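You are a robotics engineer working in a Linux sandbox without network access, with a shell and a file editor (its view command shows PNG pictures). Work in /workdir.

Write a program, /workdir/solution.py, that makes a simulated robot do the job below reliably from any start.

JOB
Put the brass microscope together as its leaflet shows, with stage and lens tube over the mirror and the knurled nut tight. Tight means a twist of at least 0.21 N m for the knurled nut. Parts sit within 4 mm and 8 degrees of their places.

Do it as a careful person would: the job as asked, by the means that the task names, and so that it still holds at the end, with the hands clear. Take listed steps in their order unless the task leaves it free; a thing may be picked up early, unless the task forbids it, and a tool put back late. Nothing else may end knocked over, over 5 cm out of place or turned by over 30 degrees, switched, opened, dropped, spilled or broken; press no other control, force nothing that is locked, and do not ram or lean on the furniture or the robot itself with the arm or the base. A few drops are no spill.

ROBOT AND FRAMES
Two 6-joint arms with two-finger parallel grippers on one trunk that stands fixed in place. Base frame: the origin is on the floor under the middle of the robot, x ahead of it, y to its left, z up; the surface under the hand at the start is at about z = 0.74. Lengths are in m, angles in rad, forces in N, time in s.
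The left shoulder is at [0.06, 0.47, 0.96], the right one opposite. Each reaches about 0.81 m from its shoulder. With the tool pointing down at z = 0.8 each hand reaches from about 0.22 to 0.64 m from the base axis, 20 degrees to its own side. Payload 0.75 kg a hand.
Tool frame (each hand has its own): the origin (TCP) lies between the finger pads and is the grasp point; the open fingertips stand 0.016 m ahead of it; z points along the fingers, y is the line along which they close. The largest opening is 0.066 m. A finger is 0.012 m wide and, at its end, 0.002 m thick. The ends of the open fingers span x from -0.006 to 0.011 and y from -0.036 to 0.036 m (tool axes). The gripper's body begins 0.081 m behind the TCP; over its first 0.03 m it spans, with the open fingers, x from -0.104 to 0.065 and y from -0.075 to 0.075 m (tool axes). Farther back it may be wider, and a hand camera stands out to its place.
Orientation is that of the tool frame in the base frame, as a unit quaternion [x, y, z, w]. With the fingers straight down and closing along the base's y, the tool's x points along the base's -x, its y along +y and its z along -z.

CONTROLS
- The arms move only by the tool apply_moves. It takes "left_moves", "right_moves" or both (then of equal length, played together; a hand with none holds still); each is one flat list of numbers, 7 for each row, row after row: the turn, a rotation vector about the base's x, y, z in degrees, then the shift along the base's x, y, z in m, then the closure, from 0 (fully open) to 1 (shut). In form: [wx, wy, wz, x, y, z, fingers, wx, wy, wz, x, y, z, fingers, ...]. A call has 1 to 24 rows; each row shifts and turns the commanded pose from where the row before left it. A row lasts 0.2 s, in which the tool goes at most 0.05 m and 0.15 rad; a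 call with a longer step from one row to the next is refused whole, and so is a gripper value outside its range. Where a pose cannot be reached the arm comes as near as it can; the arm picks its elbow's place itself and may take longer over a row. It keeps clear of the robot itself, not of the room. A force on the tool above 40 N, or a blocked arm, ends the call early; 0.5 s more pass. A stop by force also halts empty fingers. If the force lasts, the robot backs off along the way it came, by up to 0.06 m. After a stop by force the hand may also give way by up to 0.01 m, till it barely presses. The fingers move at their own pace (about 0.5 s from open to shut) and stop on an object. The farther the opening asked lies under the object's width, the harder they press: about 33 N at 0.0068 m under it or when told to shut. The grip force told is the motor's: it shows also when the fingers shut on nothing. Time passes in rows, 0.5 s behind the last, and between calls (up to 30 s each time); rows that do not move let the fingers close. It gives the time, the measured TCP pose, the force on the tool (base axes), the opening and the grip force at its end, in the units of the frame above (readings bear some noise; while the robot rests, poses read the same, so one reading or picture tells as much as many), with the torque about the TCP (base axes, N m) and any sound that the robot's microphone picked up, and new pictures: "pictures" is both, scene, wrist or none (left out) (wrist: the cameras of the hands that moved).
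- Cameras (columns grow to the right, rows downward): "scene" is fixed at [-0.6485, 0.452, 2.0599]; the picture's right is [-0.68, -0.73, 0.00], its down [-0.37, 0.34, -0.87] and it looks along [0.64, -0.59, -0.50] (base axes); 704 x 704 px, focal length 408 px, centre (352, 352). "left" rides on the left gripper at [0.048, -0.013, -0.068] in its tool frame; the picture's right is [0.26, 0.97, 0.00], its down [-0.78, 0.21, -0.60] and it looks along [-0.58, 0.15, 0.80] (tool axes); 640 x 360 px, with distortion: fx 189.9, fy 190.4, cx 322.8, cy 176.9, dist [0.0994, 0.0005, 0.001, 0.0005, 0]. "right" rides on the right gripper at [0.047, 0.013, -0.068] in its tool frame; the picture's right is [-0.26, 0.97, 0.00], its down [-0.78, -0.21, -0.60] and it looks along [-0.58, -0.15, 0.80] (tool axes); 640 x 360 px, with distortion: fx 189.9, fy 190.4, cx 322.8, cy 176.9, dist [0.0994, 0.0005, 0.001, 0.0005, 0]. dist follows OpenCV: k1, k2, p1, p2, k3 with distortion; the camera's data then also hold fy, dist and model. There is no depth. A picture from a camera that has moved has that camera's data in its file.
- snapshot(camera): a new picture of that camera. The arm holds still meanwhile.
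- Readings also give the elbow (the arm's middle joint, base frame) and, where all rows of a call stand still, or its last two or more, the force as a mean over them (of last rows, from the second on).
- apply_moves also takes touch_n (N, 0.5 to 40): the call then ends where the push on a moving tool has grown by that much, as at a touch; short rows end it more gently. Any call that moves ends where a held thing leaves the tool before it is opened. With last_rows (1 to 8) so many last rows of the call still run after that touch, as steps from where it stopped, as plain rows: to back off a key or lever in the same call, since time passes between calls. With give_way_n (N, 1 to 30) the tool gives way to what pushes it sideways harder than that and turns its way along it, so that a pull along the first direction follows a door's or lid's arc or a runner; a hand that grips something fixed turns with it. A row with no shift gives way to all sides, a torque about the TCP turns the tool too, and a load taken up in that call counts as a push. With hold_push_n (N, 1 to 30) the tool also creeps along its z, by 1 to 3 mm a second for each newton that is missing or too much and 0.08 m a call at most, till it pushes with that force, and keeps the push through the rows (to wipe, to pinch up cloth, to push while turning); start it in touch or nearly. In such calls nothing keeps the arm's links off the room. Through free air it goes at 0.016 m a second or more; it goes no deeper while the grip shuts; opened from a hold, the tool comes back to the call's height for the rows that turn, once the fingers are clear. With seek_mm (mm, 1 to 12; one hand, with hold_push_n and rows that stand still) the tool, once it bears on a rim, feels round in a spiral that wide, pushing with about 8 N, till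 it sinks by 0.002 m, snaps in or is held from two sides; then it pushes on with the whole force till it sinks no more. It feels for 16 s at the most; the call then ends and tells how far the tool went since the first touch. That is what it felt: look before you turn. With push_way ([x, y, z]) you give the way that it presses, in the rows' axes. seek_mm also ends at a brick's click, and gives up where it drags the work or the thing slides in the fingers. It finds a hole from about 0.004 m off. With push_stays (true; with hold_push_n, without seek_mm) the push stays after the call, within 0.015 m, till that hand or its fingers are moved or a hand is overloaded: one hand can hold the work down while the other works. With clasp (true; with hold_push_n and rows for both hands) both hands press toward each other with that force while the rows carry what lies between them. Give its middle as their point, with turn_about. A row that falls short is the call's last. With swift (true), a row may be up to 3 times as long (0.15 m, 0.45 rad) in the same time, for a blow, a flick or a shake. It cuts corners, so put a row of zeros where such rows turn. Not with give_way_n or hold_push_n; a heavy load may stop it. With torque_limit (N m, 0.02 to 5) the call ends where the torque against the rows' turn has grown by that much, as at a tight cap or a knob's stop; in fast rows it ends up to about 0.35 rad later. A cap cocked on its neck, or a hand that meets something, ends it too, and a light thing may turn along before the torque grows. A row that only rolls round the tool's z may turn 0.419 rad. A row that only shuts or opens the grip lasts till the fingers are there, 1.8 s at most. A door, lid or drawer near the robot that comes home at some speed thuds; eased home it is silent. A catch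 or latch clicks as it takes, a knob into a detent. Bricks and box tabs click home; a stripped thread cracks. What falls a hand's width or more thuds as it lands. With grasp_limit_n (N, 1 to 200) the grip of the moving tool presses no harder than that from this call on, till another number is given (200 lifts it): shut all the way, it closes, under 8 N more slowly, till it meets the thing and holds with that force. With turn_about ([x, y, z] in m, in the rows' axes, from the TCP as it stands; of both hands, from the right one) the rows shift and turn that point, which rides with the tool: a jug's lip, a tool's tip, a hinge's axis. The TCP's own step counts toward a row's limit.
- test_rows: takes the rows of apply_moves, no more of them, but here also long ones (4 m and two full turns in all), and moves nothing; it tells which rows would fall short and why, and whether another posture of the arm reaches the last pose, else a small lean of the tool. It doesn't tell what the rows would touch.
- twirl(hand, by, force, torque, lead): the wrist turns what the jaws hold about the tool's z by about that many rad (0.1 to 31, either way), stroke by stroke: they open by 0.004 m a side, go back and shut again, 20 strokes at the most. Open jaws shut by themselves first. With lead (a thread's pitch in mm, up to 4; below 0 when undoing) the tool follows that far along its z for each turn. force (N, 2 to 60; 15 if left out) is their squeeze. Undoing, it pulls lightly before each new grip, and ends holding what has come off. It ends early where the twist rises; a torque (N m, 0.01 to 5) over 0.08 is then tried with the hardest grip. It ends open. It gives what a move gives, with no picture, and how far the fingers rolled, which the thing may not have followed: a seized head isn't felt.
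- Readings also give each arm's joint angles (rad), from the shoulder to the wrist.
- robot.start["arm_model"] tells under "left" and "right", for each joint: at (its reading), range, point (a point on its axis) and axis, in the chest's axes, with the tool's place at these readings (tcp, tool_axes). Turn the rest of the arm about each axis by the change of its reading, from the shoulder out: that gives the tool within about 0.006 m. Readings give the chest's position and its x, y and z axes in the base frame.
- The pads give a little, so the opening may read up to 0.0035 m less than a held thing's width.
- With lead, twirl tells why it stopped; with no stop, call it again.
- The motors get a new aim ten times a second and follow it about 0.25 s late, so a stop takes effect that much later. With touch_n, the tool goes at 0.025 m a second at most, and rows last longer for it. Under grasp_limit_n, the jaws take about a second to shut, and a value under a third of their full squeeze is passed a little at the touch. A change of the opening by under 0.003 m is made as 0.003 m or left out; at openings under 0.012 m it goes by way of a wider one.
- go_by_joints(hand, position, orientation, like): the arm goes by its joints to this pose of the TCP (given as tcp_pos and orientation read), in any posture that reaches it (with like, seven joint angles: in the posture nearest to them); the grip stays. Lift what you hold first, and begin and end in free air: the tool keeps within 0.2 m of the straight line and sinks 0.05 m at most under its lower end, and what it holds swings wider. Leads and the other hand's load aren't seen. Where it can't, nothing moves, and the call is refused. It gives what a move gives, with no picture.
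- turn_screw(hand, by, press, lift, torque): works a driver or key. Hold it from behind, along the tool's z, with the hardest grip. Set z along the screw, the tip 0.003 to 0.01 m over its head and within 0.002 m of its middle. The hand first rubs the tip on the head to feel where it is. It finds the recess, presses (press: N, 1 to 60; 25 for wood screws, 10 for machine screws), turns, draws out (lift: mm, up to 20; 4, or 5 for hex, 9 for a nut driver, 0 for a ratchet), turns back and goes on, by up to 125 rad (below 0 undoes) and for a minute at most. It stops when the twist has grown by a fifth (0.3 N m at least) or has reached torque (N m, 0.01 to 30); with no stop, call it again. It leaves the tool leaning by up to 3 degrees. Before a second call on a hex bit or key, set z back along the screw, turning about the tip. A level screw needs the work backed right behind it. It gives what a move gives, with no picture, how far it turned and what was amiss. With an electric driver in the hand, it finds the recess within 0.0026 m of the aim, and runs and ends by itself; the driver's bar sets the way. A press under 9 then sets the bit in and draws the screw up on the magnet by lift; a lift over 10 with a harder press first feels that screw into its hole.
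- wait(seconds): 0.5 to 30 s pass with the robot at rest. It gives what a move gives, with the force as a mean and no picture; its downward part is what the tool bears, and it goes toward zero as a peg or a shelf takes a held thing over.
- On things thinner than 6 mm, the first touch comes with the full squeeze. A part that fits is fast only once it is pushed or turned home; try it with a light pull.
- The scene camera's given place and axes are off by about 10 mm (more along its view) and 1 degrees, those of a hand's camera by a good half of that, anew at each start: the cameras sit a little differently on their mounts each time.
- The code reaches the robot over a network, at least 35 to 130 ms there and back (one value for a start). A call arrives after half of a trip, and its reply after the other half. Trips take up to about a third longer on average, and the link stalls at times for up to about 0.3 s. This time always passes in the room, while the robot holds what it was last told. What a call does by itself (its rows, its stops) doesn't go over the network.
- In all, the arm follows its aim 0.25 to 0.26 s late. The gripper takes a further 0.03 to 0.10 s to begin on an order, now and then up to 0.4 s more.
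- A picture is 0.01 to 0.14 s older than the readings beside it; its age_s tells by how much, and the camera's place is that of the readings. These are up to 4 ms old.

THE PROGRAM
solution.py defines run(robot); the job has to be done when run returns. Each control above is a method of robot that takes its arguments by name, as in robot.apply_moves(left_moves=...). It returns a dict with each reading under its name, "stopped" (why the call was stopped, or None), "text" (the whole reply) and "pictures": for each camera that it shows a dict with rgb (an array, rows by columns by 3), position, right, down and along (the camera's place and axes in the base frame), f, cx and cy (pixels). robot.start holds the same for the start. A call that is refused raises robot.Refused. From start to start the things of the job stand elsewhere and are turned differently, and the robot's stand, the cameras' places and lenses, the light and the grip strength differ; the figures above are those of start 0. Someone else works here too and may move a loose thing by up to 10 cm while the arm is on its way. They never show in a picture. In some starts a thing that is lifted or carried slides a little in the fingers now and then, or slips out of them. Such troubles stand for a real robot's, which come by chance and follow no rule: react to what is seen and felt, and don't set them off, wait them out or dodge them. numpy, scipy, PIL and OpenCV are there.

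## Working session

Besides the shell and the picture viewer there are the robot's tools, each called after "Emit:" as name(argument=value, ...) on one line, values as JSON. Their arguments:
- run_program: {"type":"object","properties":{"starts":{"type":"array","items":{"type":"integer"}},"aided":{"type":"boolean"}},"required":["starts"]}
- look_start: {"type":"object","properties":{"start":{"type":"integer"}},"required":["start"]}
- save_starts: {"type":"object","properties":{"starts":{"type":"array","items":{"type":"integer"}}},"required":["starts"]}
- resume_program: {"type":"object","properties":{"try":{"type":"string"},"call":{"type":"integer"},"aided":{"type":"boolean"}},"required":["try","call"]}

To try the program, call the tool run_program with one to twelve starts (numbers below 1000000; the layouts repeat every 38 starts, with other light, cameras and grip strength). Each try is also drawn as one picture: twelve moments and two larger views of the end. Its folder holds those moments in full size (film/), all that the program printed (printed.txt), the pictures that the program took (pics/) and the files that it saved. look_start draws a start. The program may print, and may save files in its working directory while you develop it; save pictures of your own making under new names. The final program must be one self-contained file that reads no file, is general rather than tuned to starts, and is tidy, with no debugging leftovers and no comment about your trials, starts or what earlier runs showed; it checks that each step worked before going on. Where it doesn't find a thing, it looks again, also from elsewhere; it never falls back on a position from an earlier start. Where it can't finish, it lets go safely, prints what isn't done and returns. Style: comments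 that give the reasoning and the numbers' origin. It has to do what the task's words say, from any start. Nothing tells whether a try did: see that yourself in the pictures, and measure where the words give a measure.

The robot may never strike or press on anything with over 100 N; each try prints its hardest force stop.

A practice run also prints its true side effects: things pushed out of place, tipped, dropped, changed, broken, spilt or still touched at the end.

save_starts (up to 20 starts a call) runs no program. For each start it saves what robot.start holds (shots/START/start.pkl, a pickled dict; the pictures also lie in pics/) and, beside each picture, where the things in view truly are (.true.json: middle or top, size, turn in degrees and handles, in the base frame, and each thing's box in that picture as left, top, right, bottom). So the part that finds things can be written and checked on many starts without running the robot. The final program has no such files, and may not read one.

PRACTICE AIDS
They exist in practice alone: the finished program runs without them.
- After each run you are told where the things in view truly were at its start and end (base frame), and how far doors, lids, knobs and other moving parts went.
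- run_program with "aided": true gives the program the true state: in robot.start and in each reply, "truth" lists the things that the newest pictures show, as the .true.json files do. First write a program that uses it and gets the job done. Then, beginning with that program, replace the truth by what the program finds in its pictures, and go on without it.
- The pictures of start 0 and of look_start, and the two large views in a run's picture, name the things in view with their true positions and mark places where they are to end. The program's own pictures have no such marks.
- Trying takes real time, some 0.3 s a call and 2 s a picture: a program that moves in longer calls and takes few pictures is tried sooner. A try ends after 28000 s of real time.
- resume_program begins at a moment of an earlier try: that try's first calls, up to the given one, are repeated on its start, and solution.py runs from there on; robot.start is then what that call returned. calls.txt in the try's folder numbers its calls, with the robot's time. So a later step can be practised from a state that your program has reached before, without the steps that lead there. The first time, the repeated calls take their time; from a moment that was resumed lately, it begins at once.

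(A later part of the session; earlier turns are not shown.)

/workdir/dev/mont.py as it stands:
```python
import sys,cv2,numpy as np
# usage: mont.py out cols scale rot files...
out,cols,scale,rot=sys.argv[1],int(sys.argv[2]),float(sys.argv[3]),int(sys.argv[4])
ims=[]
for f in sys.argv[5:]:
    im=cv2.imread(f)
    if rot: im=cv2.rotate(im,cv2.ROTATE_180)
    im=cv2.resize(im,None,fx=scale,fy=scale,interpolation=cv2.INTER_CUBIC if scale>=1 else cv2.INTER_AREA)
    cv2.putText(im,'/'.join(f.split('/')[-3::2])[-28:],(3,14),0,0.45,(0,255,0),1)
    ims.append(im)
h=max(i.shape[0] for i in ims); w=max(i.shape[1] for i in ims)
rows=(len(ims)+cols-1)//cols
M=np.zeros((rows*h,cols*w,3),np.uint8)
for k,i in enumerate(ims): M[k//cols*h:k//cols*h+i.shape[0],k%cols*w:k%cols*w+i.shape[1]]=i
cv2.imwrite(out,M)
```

```bash
cd /workdir; cut -c1-200 runs/006_start0/printed.txt | awk 'NR>1' | grep -v "0.94 \]" | head -120;  python3 dev/mont.py /tmp/m.png 3 1 0 $(ls runs/006_start0/pics/*left.png | grep -v 000_ | head -15); python3 dev/mont.py /tmp/m2.png 3 1 0 $(ls runs/006_start0/pics/*left.png | grep -v 000_ | tail -n +16)
```

```text
right [ 0.3  -0.25  1.03] err [-2.8  4.1  2.4] [ 0.3 -0.  -0.1] F [3.6, 3.4, 1.8] None []
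left [0.433 0.261 1.006] err [0.6 0.  0. ] [-0.1 -0.3 -0. ] F [2.9, -1.4, 0.5] None []
VIEW microscope stage 0 -135
left [0.403 0.297 0.808] err [ 0.7 -0.9  6.5] [-0.3  1.5  0.2] F [1.0, 0.6, 1.7] None []
VIEW microscope stage 0 -90
left [0.403 0.297 0.808] err [-2.3  0.4  6.6] [-1.2  0.9 -0. ] F [0.3, 0.1, 2.2] None []
VIEW microscope stage 0 -45
left [0.403 0.297 0.808] err [-0.3  0.7  5. ] [-1.1  0.1  0.3] F [0.4, -0.2, 2.7] None []
VIEW microscope stage 0 0
left [0.403 0.297 0.808] err [-0.5  0.7  8.5] [-0.5 -0.8 -0.1] F [1.0, -1.3, 1.9] None []
VIEW microscope stage 0 45
left [0.403 0.297 0.808] err [ 1.2 -0.1  6.4] [ 0.5 -0.9 -0.2] F [0.9, -1.0, 1.9] None []
VIEW microscope stage 0 90
left [0.403 0.297 0.808] err [-2.2  0.2  4.9] [ 1.1 -0.3 -0.2] F [-0.1, 0.8, 2.2] None []
VIEW microscope stage -20 -45
left [0.424 0.276 0.798] err [-0.8  0.9  5.2] [-1.1  0.  -0.1] F [0.3, -0.1, 1.9] None []
VIEW microscope stage 30 -45
left [0.382 0.318 0.798] err [ 1.  -0.   8.4] [-1.4 -0.3 -0.8] F [0.5, -0.1, 0.7] None []
VIEW microscope stage 30 45
left [0.382 0.276 0.798] err [-2.1 -0.4  6. ] [ 0.6 -0.9 -0. ] F [0.2, -0.2, 2.3] None []
VIEW brass column 0 -45
left [0.401 0.186 0.809] err [-4.5  1.4  6.2] [-0.5 -0.   0.1] F [0.3, -0.5, 1.2] None []
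VIEW brass column 0 45
left [0.401 0.186 0.809] err [ 0.3 -1.2  5.9] [ 0.7 -0.7  0. ] F [1.0, 0.3, 2.1] None []
VIEW brass column -20 -45
left [0.422 0.165 0.804] err [-1.6  3.   6.6] [-1.   0.3  0.4] F [0.2, -1.2, 2.1] None []
VIEW brass column 35 0
left [0.381 0.186 0.804] err [-0.3  3.2  4.6] [-0.2 -1.  -0.2] F [0.8, -1.1, 2.1] None []
VIEW microscope arm 0 -90
left [0.365 0.096 0.804] err [1.  2.3 6.6] [-0.8  1.1  0.2] F [0.1, -1.3, 1.5] None []
VIEW microscope arm 0 -45
left [0.365 0.096 0.804] err [-0.8  3.8  6.5] [-0.7  0.1 -0. ] F [-0.3, 0.0, 1.7] None []
VIEW microscope arm 0 0
left [0.365 0.096 0.804] err [2.5 0.9 3.7] [-0.1 -0.8 -0.1] F [1.2, -0.7, 2.1] None []
VIEW microscope arm 0 45
left [0.365 0.096 0.804] err [-0.6  5.   4.5] [ 1.  -0.8 -0.1] F [0.7, -0.1, 1.7] None []
VIEW microscope arm -20 -45
left [0.386 0.075 0.804] err [-3.3  4.7  8.2] [-0.7 -0.   0.5] F [1.2, -0.4, 1.6] None []
VIEW microscope arm 30 0
left [0.335 0.096 0.804] err [-2.1  4.   6.8] [-0.1 -0.9 -0.6] F [0.5, -0.6, 1.5] None []
VIEW microscope foot 0 -135
left [0.513 0.135 0.918] err [ -3.8   2.4 -14.2] [1.1 3.6 0.1] F [8.2, -7.1, -0.4] None []
VIEW microscope foot 0 -90
left [0.513 0.135 0.918] err [ -4.5   3.3 -13.5] [ 0.3  2.8 -0.6] F [10.0, -7.1, 0.4] None []
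VIEW microscope foot 0 -45
left [0.513 0.135 0.918] err [ -2.5   3.7 -15. ] [ 0.   1.6 -0.5] F [11.1, -8.5, 0.8] None []
VIEW microscope foot 0 0
left [0.513 0.135 0.918] err [  0.3   4.6 -13.5] [ 0.6  0.7 -0.3] F [9.1, -5.5, 0.1] None []
VIEW microscope foot 0 45
left [0.513 0.135 0.918] err [ 1.3  3.5 -3.7] [ 0.8 -0.2 -0.3] F [4.7, -3.2, 2.1] None []
VIEW microscope foot 30 -90
left [0.513 0.185 0.868] err [-0.9 -0.6  4.1] [-0.5  1.3 -0.8] F [0.9, -0.3, 2.2] None []
VIEW microscope foot 30 -45
left [0.478 0.17  0.868] err [-0.6  3.8  4.9] [-0.9  0.5 -0.4] F [0.4, -0.8, 3.3] None []
VIEW microscope foot 20 0
left [0.473 0.135 0.868] err [-2.9  5.   6.1] [-0.2 -0.6 -0.7] F [0.3, 0.1, 2.0] None []
VIEW microscope foot 0 0
left [0.473 0.135 0.818] err [-2.7  0.1  3.4] [-0.3 -0.6 -0.5] F [1.3, -0.9, 2.0] None []
VIEW microscope foot 30 -90
left [0.513 0.195 0.798] err [-0.1  1.6  3.3] [-0.7  1.2 -0.4] F [1.2, -0.4, 2.8] None []
VIEW lens tube 30 -45
left [0.6   0.079 0.871] err [-3.   2.4 -0.9] [-0.7  0.5 -0.5] F [1.0, -0.4, 3.2] None []
VIEW lens tube 30 -10
left [0.591 0.063 0.871] err [ -1.5   5.3 -11.3] [ 0.8  0.1 -0.6] F [9.1, -7.4, 0.6] None []
VIEW lens tube 45 -30
left [0.586 0.078 0.851] err [-3.8  1.7 -2.5] [-0.2  0.  -1. ] F [0.3, -1.2, 2.1] None []
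left [0.586 0.078 1.   ] err [ -5.7   3.7 -23.9] [ 0.8  1.6 -0.5] F [0.4, 0.2, -3.4] None []
left [0.35 0.35 1.  ] err [ 2.1 -2.3 -0.1] [-0.3 -0.5 -0.5] F [4.3, -2.3, 1.7] None []
right [ 0.3  -0.25  1.03] err [-3.7  0.4  3.1] [ 0.5 -0.2 -0. ] F [0.2, -0.4, -0.5] None []
VIEW black eyepiece 0 45
right [ 0.352 -0.136  0.808] err [ 1.2 -2.8  9.9] [ 0.9  0.6 -0.3] F [0.3, -0.1, 1.1] None []
VIEW black eyepiece 0 -45
right [ 0.352 -0.136  0.808] err [ 1.  -1.1  8.9] [-0.1 -0.9 -0. ] F [0.6, 0.8, 2.5] None []
VIEW black eyepiece -20 45
right [ 0.373 -0.115  0.803] err [ 1.2 -1.8  6.4] [ 1.   0.7 -0.9] F [0.9, 0.5, 3.3] None []
VIEW black eyepiece 35 0
right [ 0.332 -0.136  0.793] err [ 0.5 -3.7 10.8] [ 0.6 -0.6  0.8] F [-0.7, 0.9, 1.0] None []
VIEW black eyepiece 50 45
right [ 0.331 -0.157  0.783] err [ -1.6   1.2 159.8] [0.3 0.5 1.6] F [1.5, 2.4, 0.0] None []
VIEW knurled nut 0 45
right [ 0.463 -0.111  0.79 ] err [-134.3  -45.8  151.5] [ 35.9 -34.3   1.1] F [0.2, 1.8, -0.1] None []
VIEW knurled nut 0 -45
right [ 0.463 -0.111  0.79 ] err [-132.9  -48.1    3.5] [-35.6 -36.3   1.5] F [-0.6, -1.3, 2.2] None []
skip knurled nut -20 45
VIEW knurled nut 35 45
right [ 0.449 -0.125  0.78 ] err [-132.   -46.1  159.8] [ 33.9 -35.4  -2.5] F [1.1, 0.0, 2.3] None []
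skip swivel mirror 10 45
VIEW swivel mirror 20 0
right [ 0.495 -0.017  0.836] err [-132.4  -47.2  156.6] [ -2.4 -49.   -2.2] F [0.5, 1.4, 2.1] None []
VIEW swivel mirror 20 90
right [ 0.505 -0.027  0.836] err [-138.2  -37.9  249.2] [ 46.2 -16.5 -35.4] F [1.6, 2.3, 1.2] None []
VIEW swivel mirror 40 45
right [ 0.491 -0.031  0.816] err [-134.7  -40.4  256.4] [ 30.3 -35.5 -39.2] F [0.1, 0.2, 2.5] None []
VIEW swivel mirror 45 10
right [ 0.485 -0.02   0.811] err [-136.8  -40.7  253.5] [  6.9 -46.4 -39.6] F [1.6, 0.5, 2.6] None []
VIEW swivel mirror 45 90
right [ 0.505 -0.037  0.811] err [-139.2  -36.8  363.4] [ 46.4  -2.4 -44.5] F [0.9, 0.1, 2.3] None []
VIEW microscope arm 20 70
right [0.358 0.077 0.804] err [-139.6  -33.1  354.9] [ 34.9 -36.  -38.5] F [-0.1, 6.9, 1.9] None []
VIEW microscope arm 30 45
right [0.351 0.082 0.804] err [-137.3  -39.8  350.4] [ 20.2 -37.  -23.6] F [-0.2, 7.9, 2.0] None []
VIEW microscope arm 30 100
right [0.368 0.076 0.804] err [-136.8  -39.5  352.9] [ 41.2  -2.2 -23.8] F [0.8, 5.4, 2.1] None []
```

View /tmp/m.png

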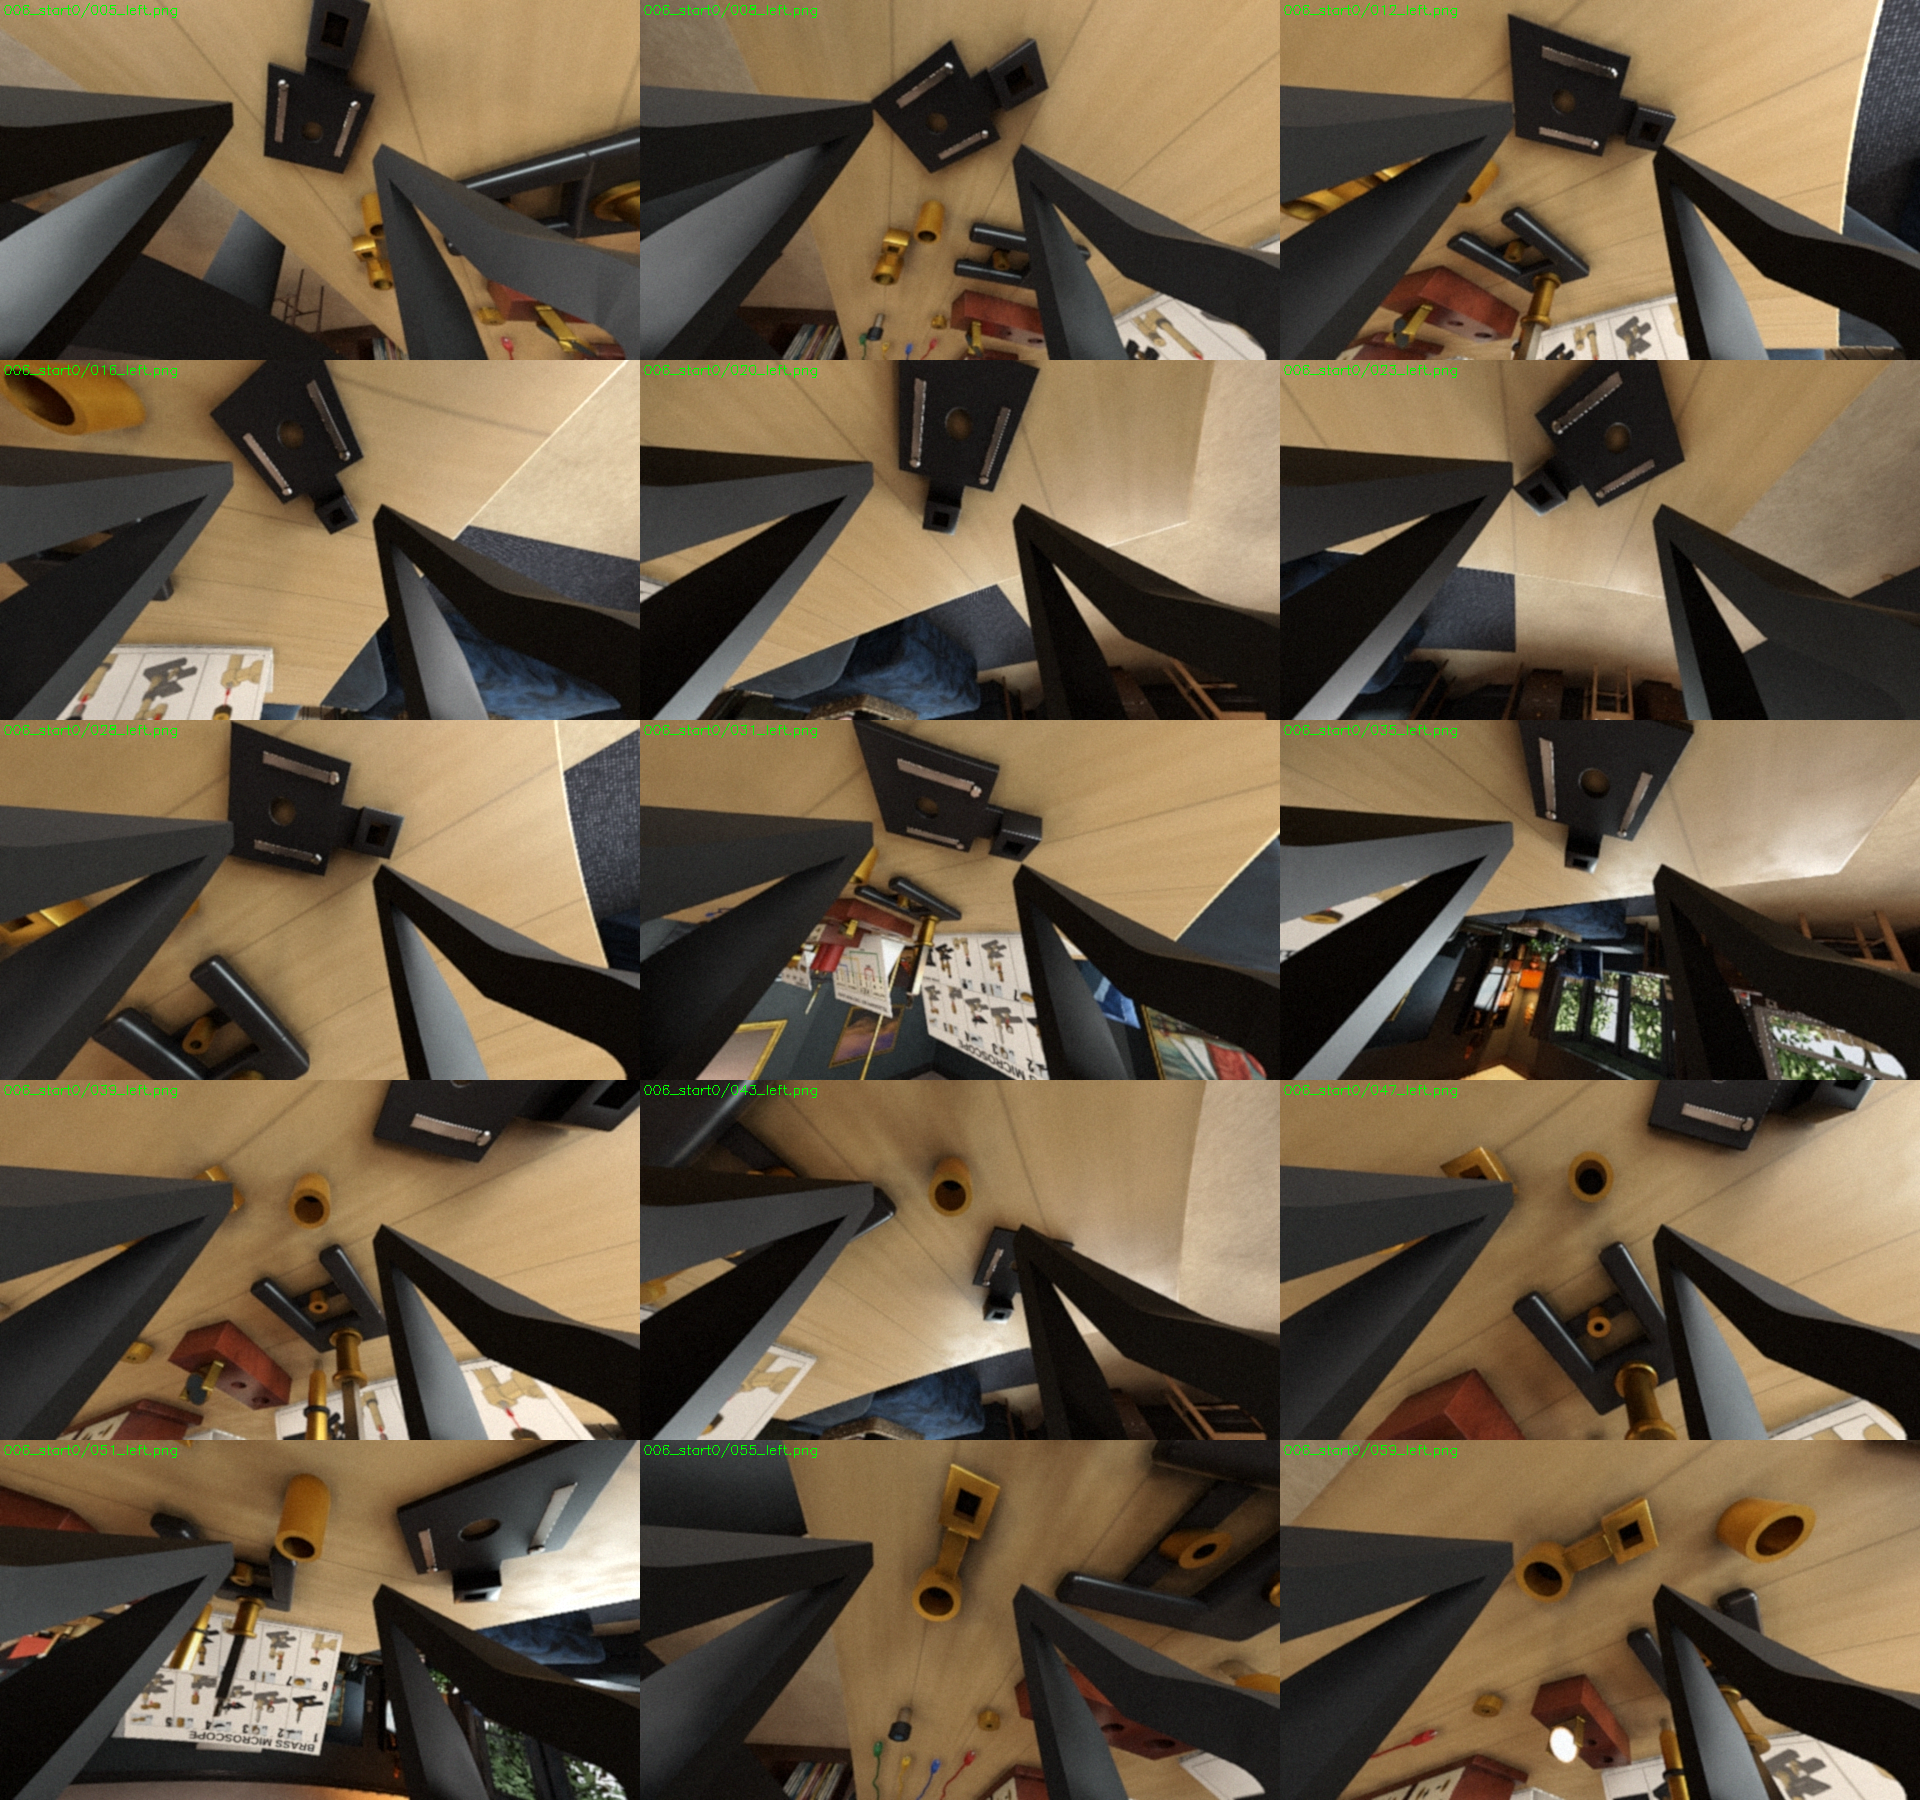

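View /tmp/m2.png

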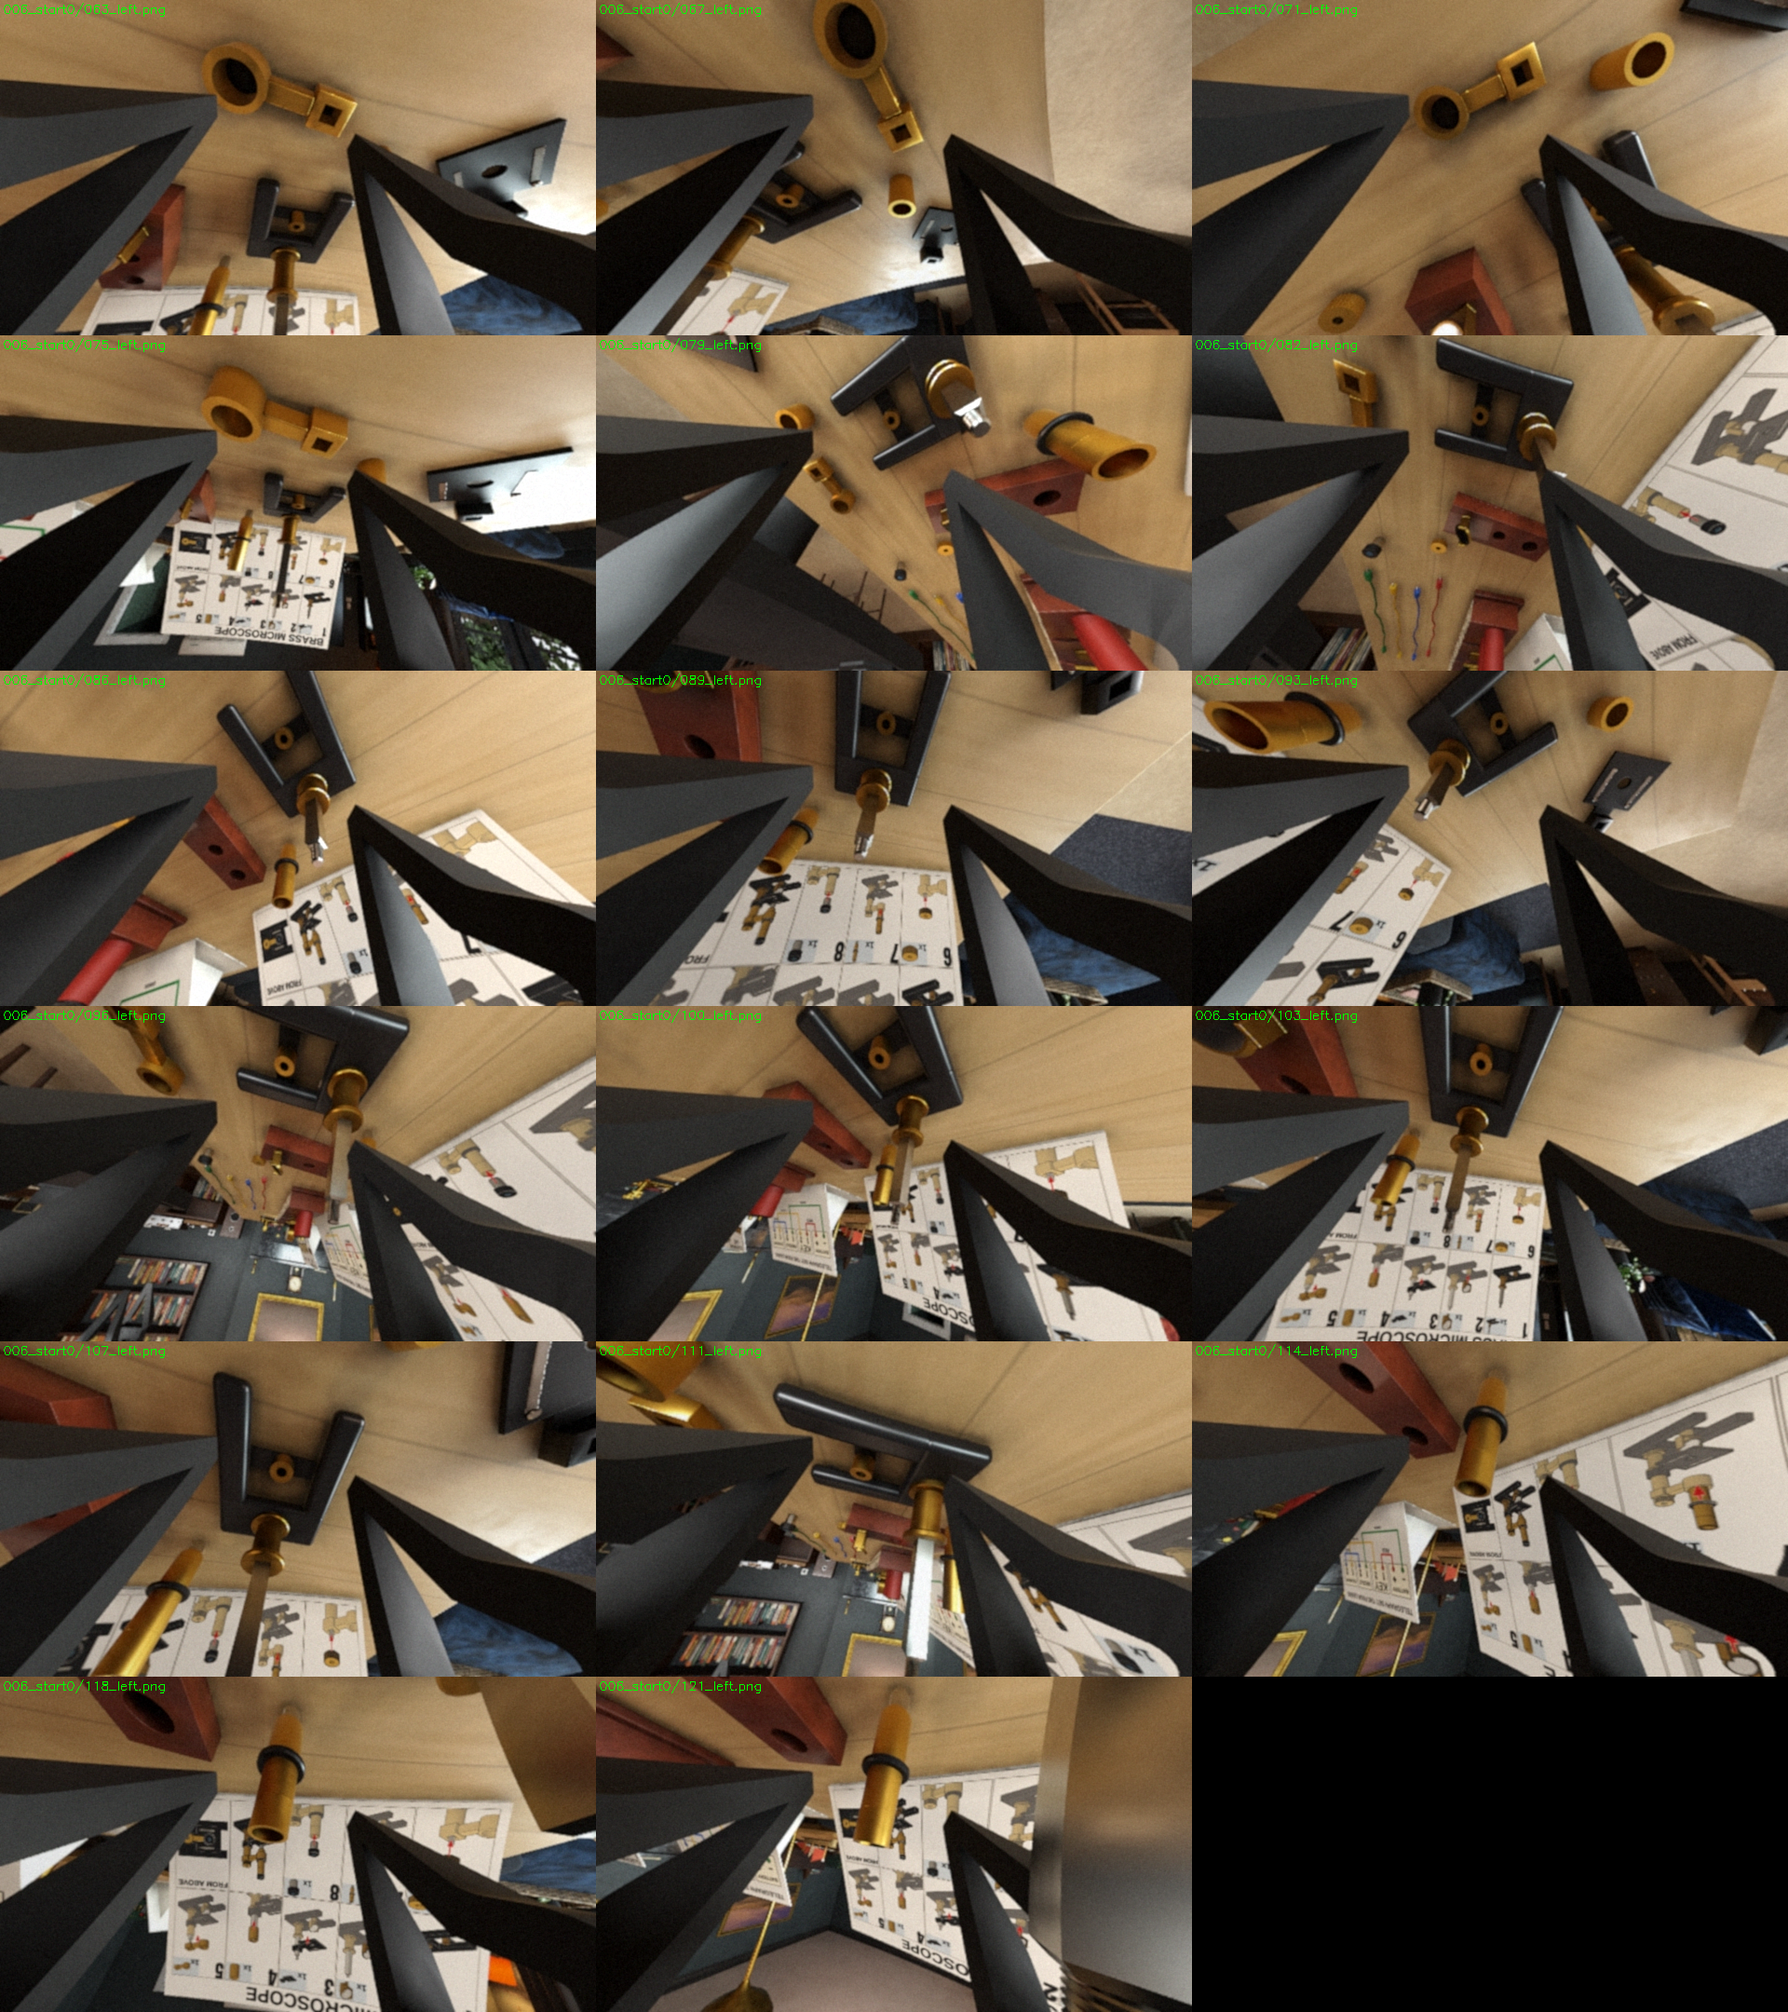

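```bash
cd /workdir; python3 - <<'E'
import pickle,numpy as np
L=pickle.load(open('runs/006_start0/log.pkl','rb'))
print(L[0][2].keys()); print(L[0][2]['truth'][:2])
for i in range(108,122):
    n,kw,r=L[i]
    k=[x for x in kw if 'moves' in x][0]
    m=np.array(kw[k]).reshape(-1,7)
    print(i,k,len(m),np.round(m[:,:6].sum(0),3),r['right_tcp_pos'],r['right_joint angles'],r['time'], r['stopped'])
print(L[117][2]['text']); print(L[117][2].keys())
E
python3 dev/mont.py /tmp/m.png 3 1 0 $(ls runs/006_start0/pics/*right.png | grep -v 000_ | head -6)
```

```text
dict_keys(['stopped', 'text', 'time', 'left_tcp_pos', 'left_orientation', 'left_ft_force', 'left_ft_torque', 'left_finger_gap', 'left_gripper_force', 'left_joint angles', 'left_elbow', 'right_tcp_pos', 'right_orientation', 'right_ft_force', 'right_ft_torque', 'right_finger_gap', 'right_gripper_force', 'right_joint angles', 'right_elbow', 'chest position', 'chest axes', 'truth', 'pictures', 'arm_model'])
[{'name': 'swivel mirror', 'centre': [0.505, -0.017, 0.784], 'size': [0.039, 0.028, 0.045], 'yaw': -84.0, 'tilt': 0, 'foot_top_z': [0.761, 0.806]}, {'name': 'microscope stage', 'centre': [0.403, 0.297, 0.749], 'size': [0.07, 0.105, 0.018], 'yaw': -45.0, 'tilt': 0, 'foot_top_z': [0.74, 0.758]}]
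108 right_moves 5 [ 0.     0.     0.     0.     0.    -0.137] [0.3744, -0.1166, 0.8094] [0.827, 0.846, 0.0, 1.126, 0.038, 1.515, 0.044] 185.9 None
109 right_moves 4 [0.    0.    0.    0.    0.    0.137] [0.3729, -0.1163, 0.9282] [0.831, 0.747, 0.0, 0.911, 0.038, 1.866, 0.056] 187.4 None
110 right_moves 10 [ 2.1562e+01 -5.2056e+01 -4.1421e+01 -4.1000e-02 -2.1000e-02  0.0000e+00] [0.3315, -0.1372, 0.9389] [1.127, 0.155, 0.0, 1.915, -0.702, 0.918, 1.511] 189.9 None
111 right_moves 5 [ 0.     0.     0.     0.     0.    -0.147] [0.3325, -0.1397, 0.8038] [1.126, 0.442, 0.0, 2.054, -1.077, 0.628, 2.009] 191.5 None
112 right_moves 4 [0.    0.    0.    0.    0.    0.147] [0.3304, -0.1416, 0.9352] [1.129, 0.154, 0.0, 1.934, -0.716, 0.915, 1.522] 192.8 None
113 right_moves 7 [ 5.8900e+00 -1.4219e+01  4.4737e+01 -1.0000e-03 -2.1000e-02  0.0000e+00] [0.3306, -0.1569, 0.9426] [0.888, -0.093, 0.0, 2.358, -1.339, 0.066, 1.403] 194.8 None
114 right_moves 5 [ 0.     0.     0.     0.     0.    -0.157] [0.3292, -0.156, 0.9428] [0.887, -0.093, 0.0, 2.363, -1.532, 0.049, 1.587] 195.7 None
115 right_moves 4 [0.    0.    0.    0.    0.    0.157] [0.3288, -0.1565, 0.9417] [0.887, -0.094, 0.0, 2.365, -1.489, 0.049, 1.548] 196.8 None
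116 right_moves 7 [-35.355  35.355  -0.      0.132   0.046   0.   ] [0.3287, -0.1568, 0.9415] [0.885, -0.094, 0.0, 2.365, -1.456, 0.049, 1.515] 197.5 None
117 right_moves 5 [ 0.    0.    0.    0.    0.   -0.15] [0.3287, -0.1568, 0.9415] [0.885, -0.094, 0.0, 2.365, -1.468, 0.049, 1.522] 198.3 None
118 right_moves 4 [0.   0.   0.   0.   0.   0.15] [0.3286, -0.1569, 0.9414] [0.885, -0.094, 0.0, 2.365, -1.445, 0.049, 1.503] 199.1 None
119 right_moves 13 [  0.   0. -90.   0.   0.   0.] [0.3286, -0.16, 0.9436] [1.215, 0.428, 0.0, 1.625, -0.801, 1.546, 2.175] 202.2 None
120 right_moves 5 [ 0.    0.    0.    0.    0.   -0.15] [0.3301, -0.1591, 0.7935] [1.21, 0.737, 0.0, 1.67, -0.834, 1.302, 2.442] 203.8 None
121 right_moves 4 [0.   0.   0.   0.   0.   0.15] [0.3294, -0.1596, 0.9332] [1.211, 0.461, 0.0, 1.613, -0.796, 1.552, 2.187] 205.2 None
time: 198.3
left_tcp_pos: [0.3495, 0.3487, 0.9998]
left_orientation: [0.004, 1.0, -0.004, 0.002]
left_ft_force: [1.1, -1.4, 0.5]
left_ft_torque: [0.0, -0.07, 0.02]
left_finger_gap: 0.0659
left_gripper_force: 0.0
left_joint angles: [0.393, -0.131, 0.0, 1.922, 0.005, 1.346, 0.382]
left_elbow: [0.079, 0.462, 1.2649]
right_tcp_pos: [0.3287, -0.1568, 0.9415]
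right_orientation: [-0.356, 0.835, 0.17, 0.384]
right_ft_force: [0.2, 1.8, -0.1]
right_ft_torque: [-0.01, -0.04, -0.03]
right_finger_gap: 0.0659
right_gripper_force: 0.0
right_joint angles: [0.885, -0.094, 0.0, 2.365, -1.468, 0.049, 1.522]
right_elbow: [0.0802, -0.446, 1.264]
right hand out of reach, approached as far as the arm can: row 1 (row 1: the arm can't take that pose from this posture; short by 0.036 m and 0.0 rad)
right joints allow a turn about the tool's z of: [1.571, -5.061]
chest position: [-0.0001, -0.0001, 0.9598]
chest axes: [[1.0, 0.0, 0.0], [0.0, 1.0, 0.0], [0.0, 0.0, 1.0]]
dict_keys(['stopped', 'text', 'time', 'left_tcp_pos', 'left_orientation', 'left_ft_force', 'left_ft_torque', 'left_finger_gap', 'left_gripper_force', 'left_joint angles', 'left_elbow', 'right_tcp_pos', 'right_orientation', 'right_ft_force', 'right_ft_torque', 'right_finger_gap', 'right_gripper_force', 'right_joint angles', 'right_elbow', 'right hand out of reach, approached as far as the arm can', "right joints allow a turn about the tool's z of", 'chest position', 'chest axes', 'truth', 'pictures'])
```

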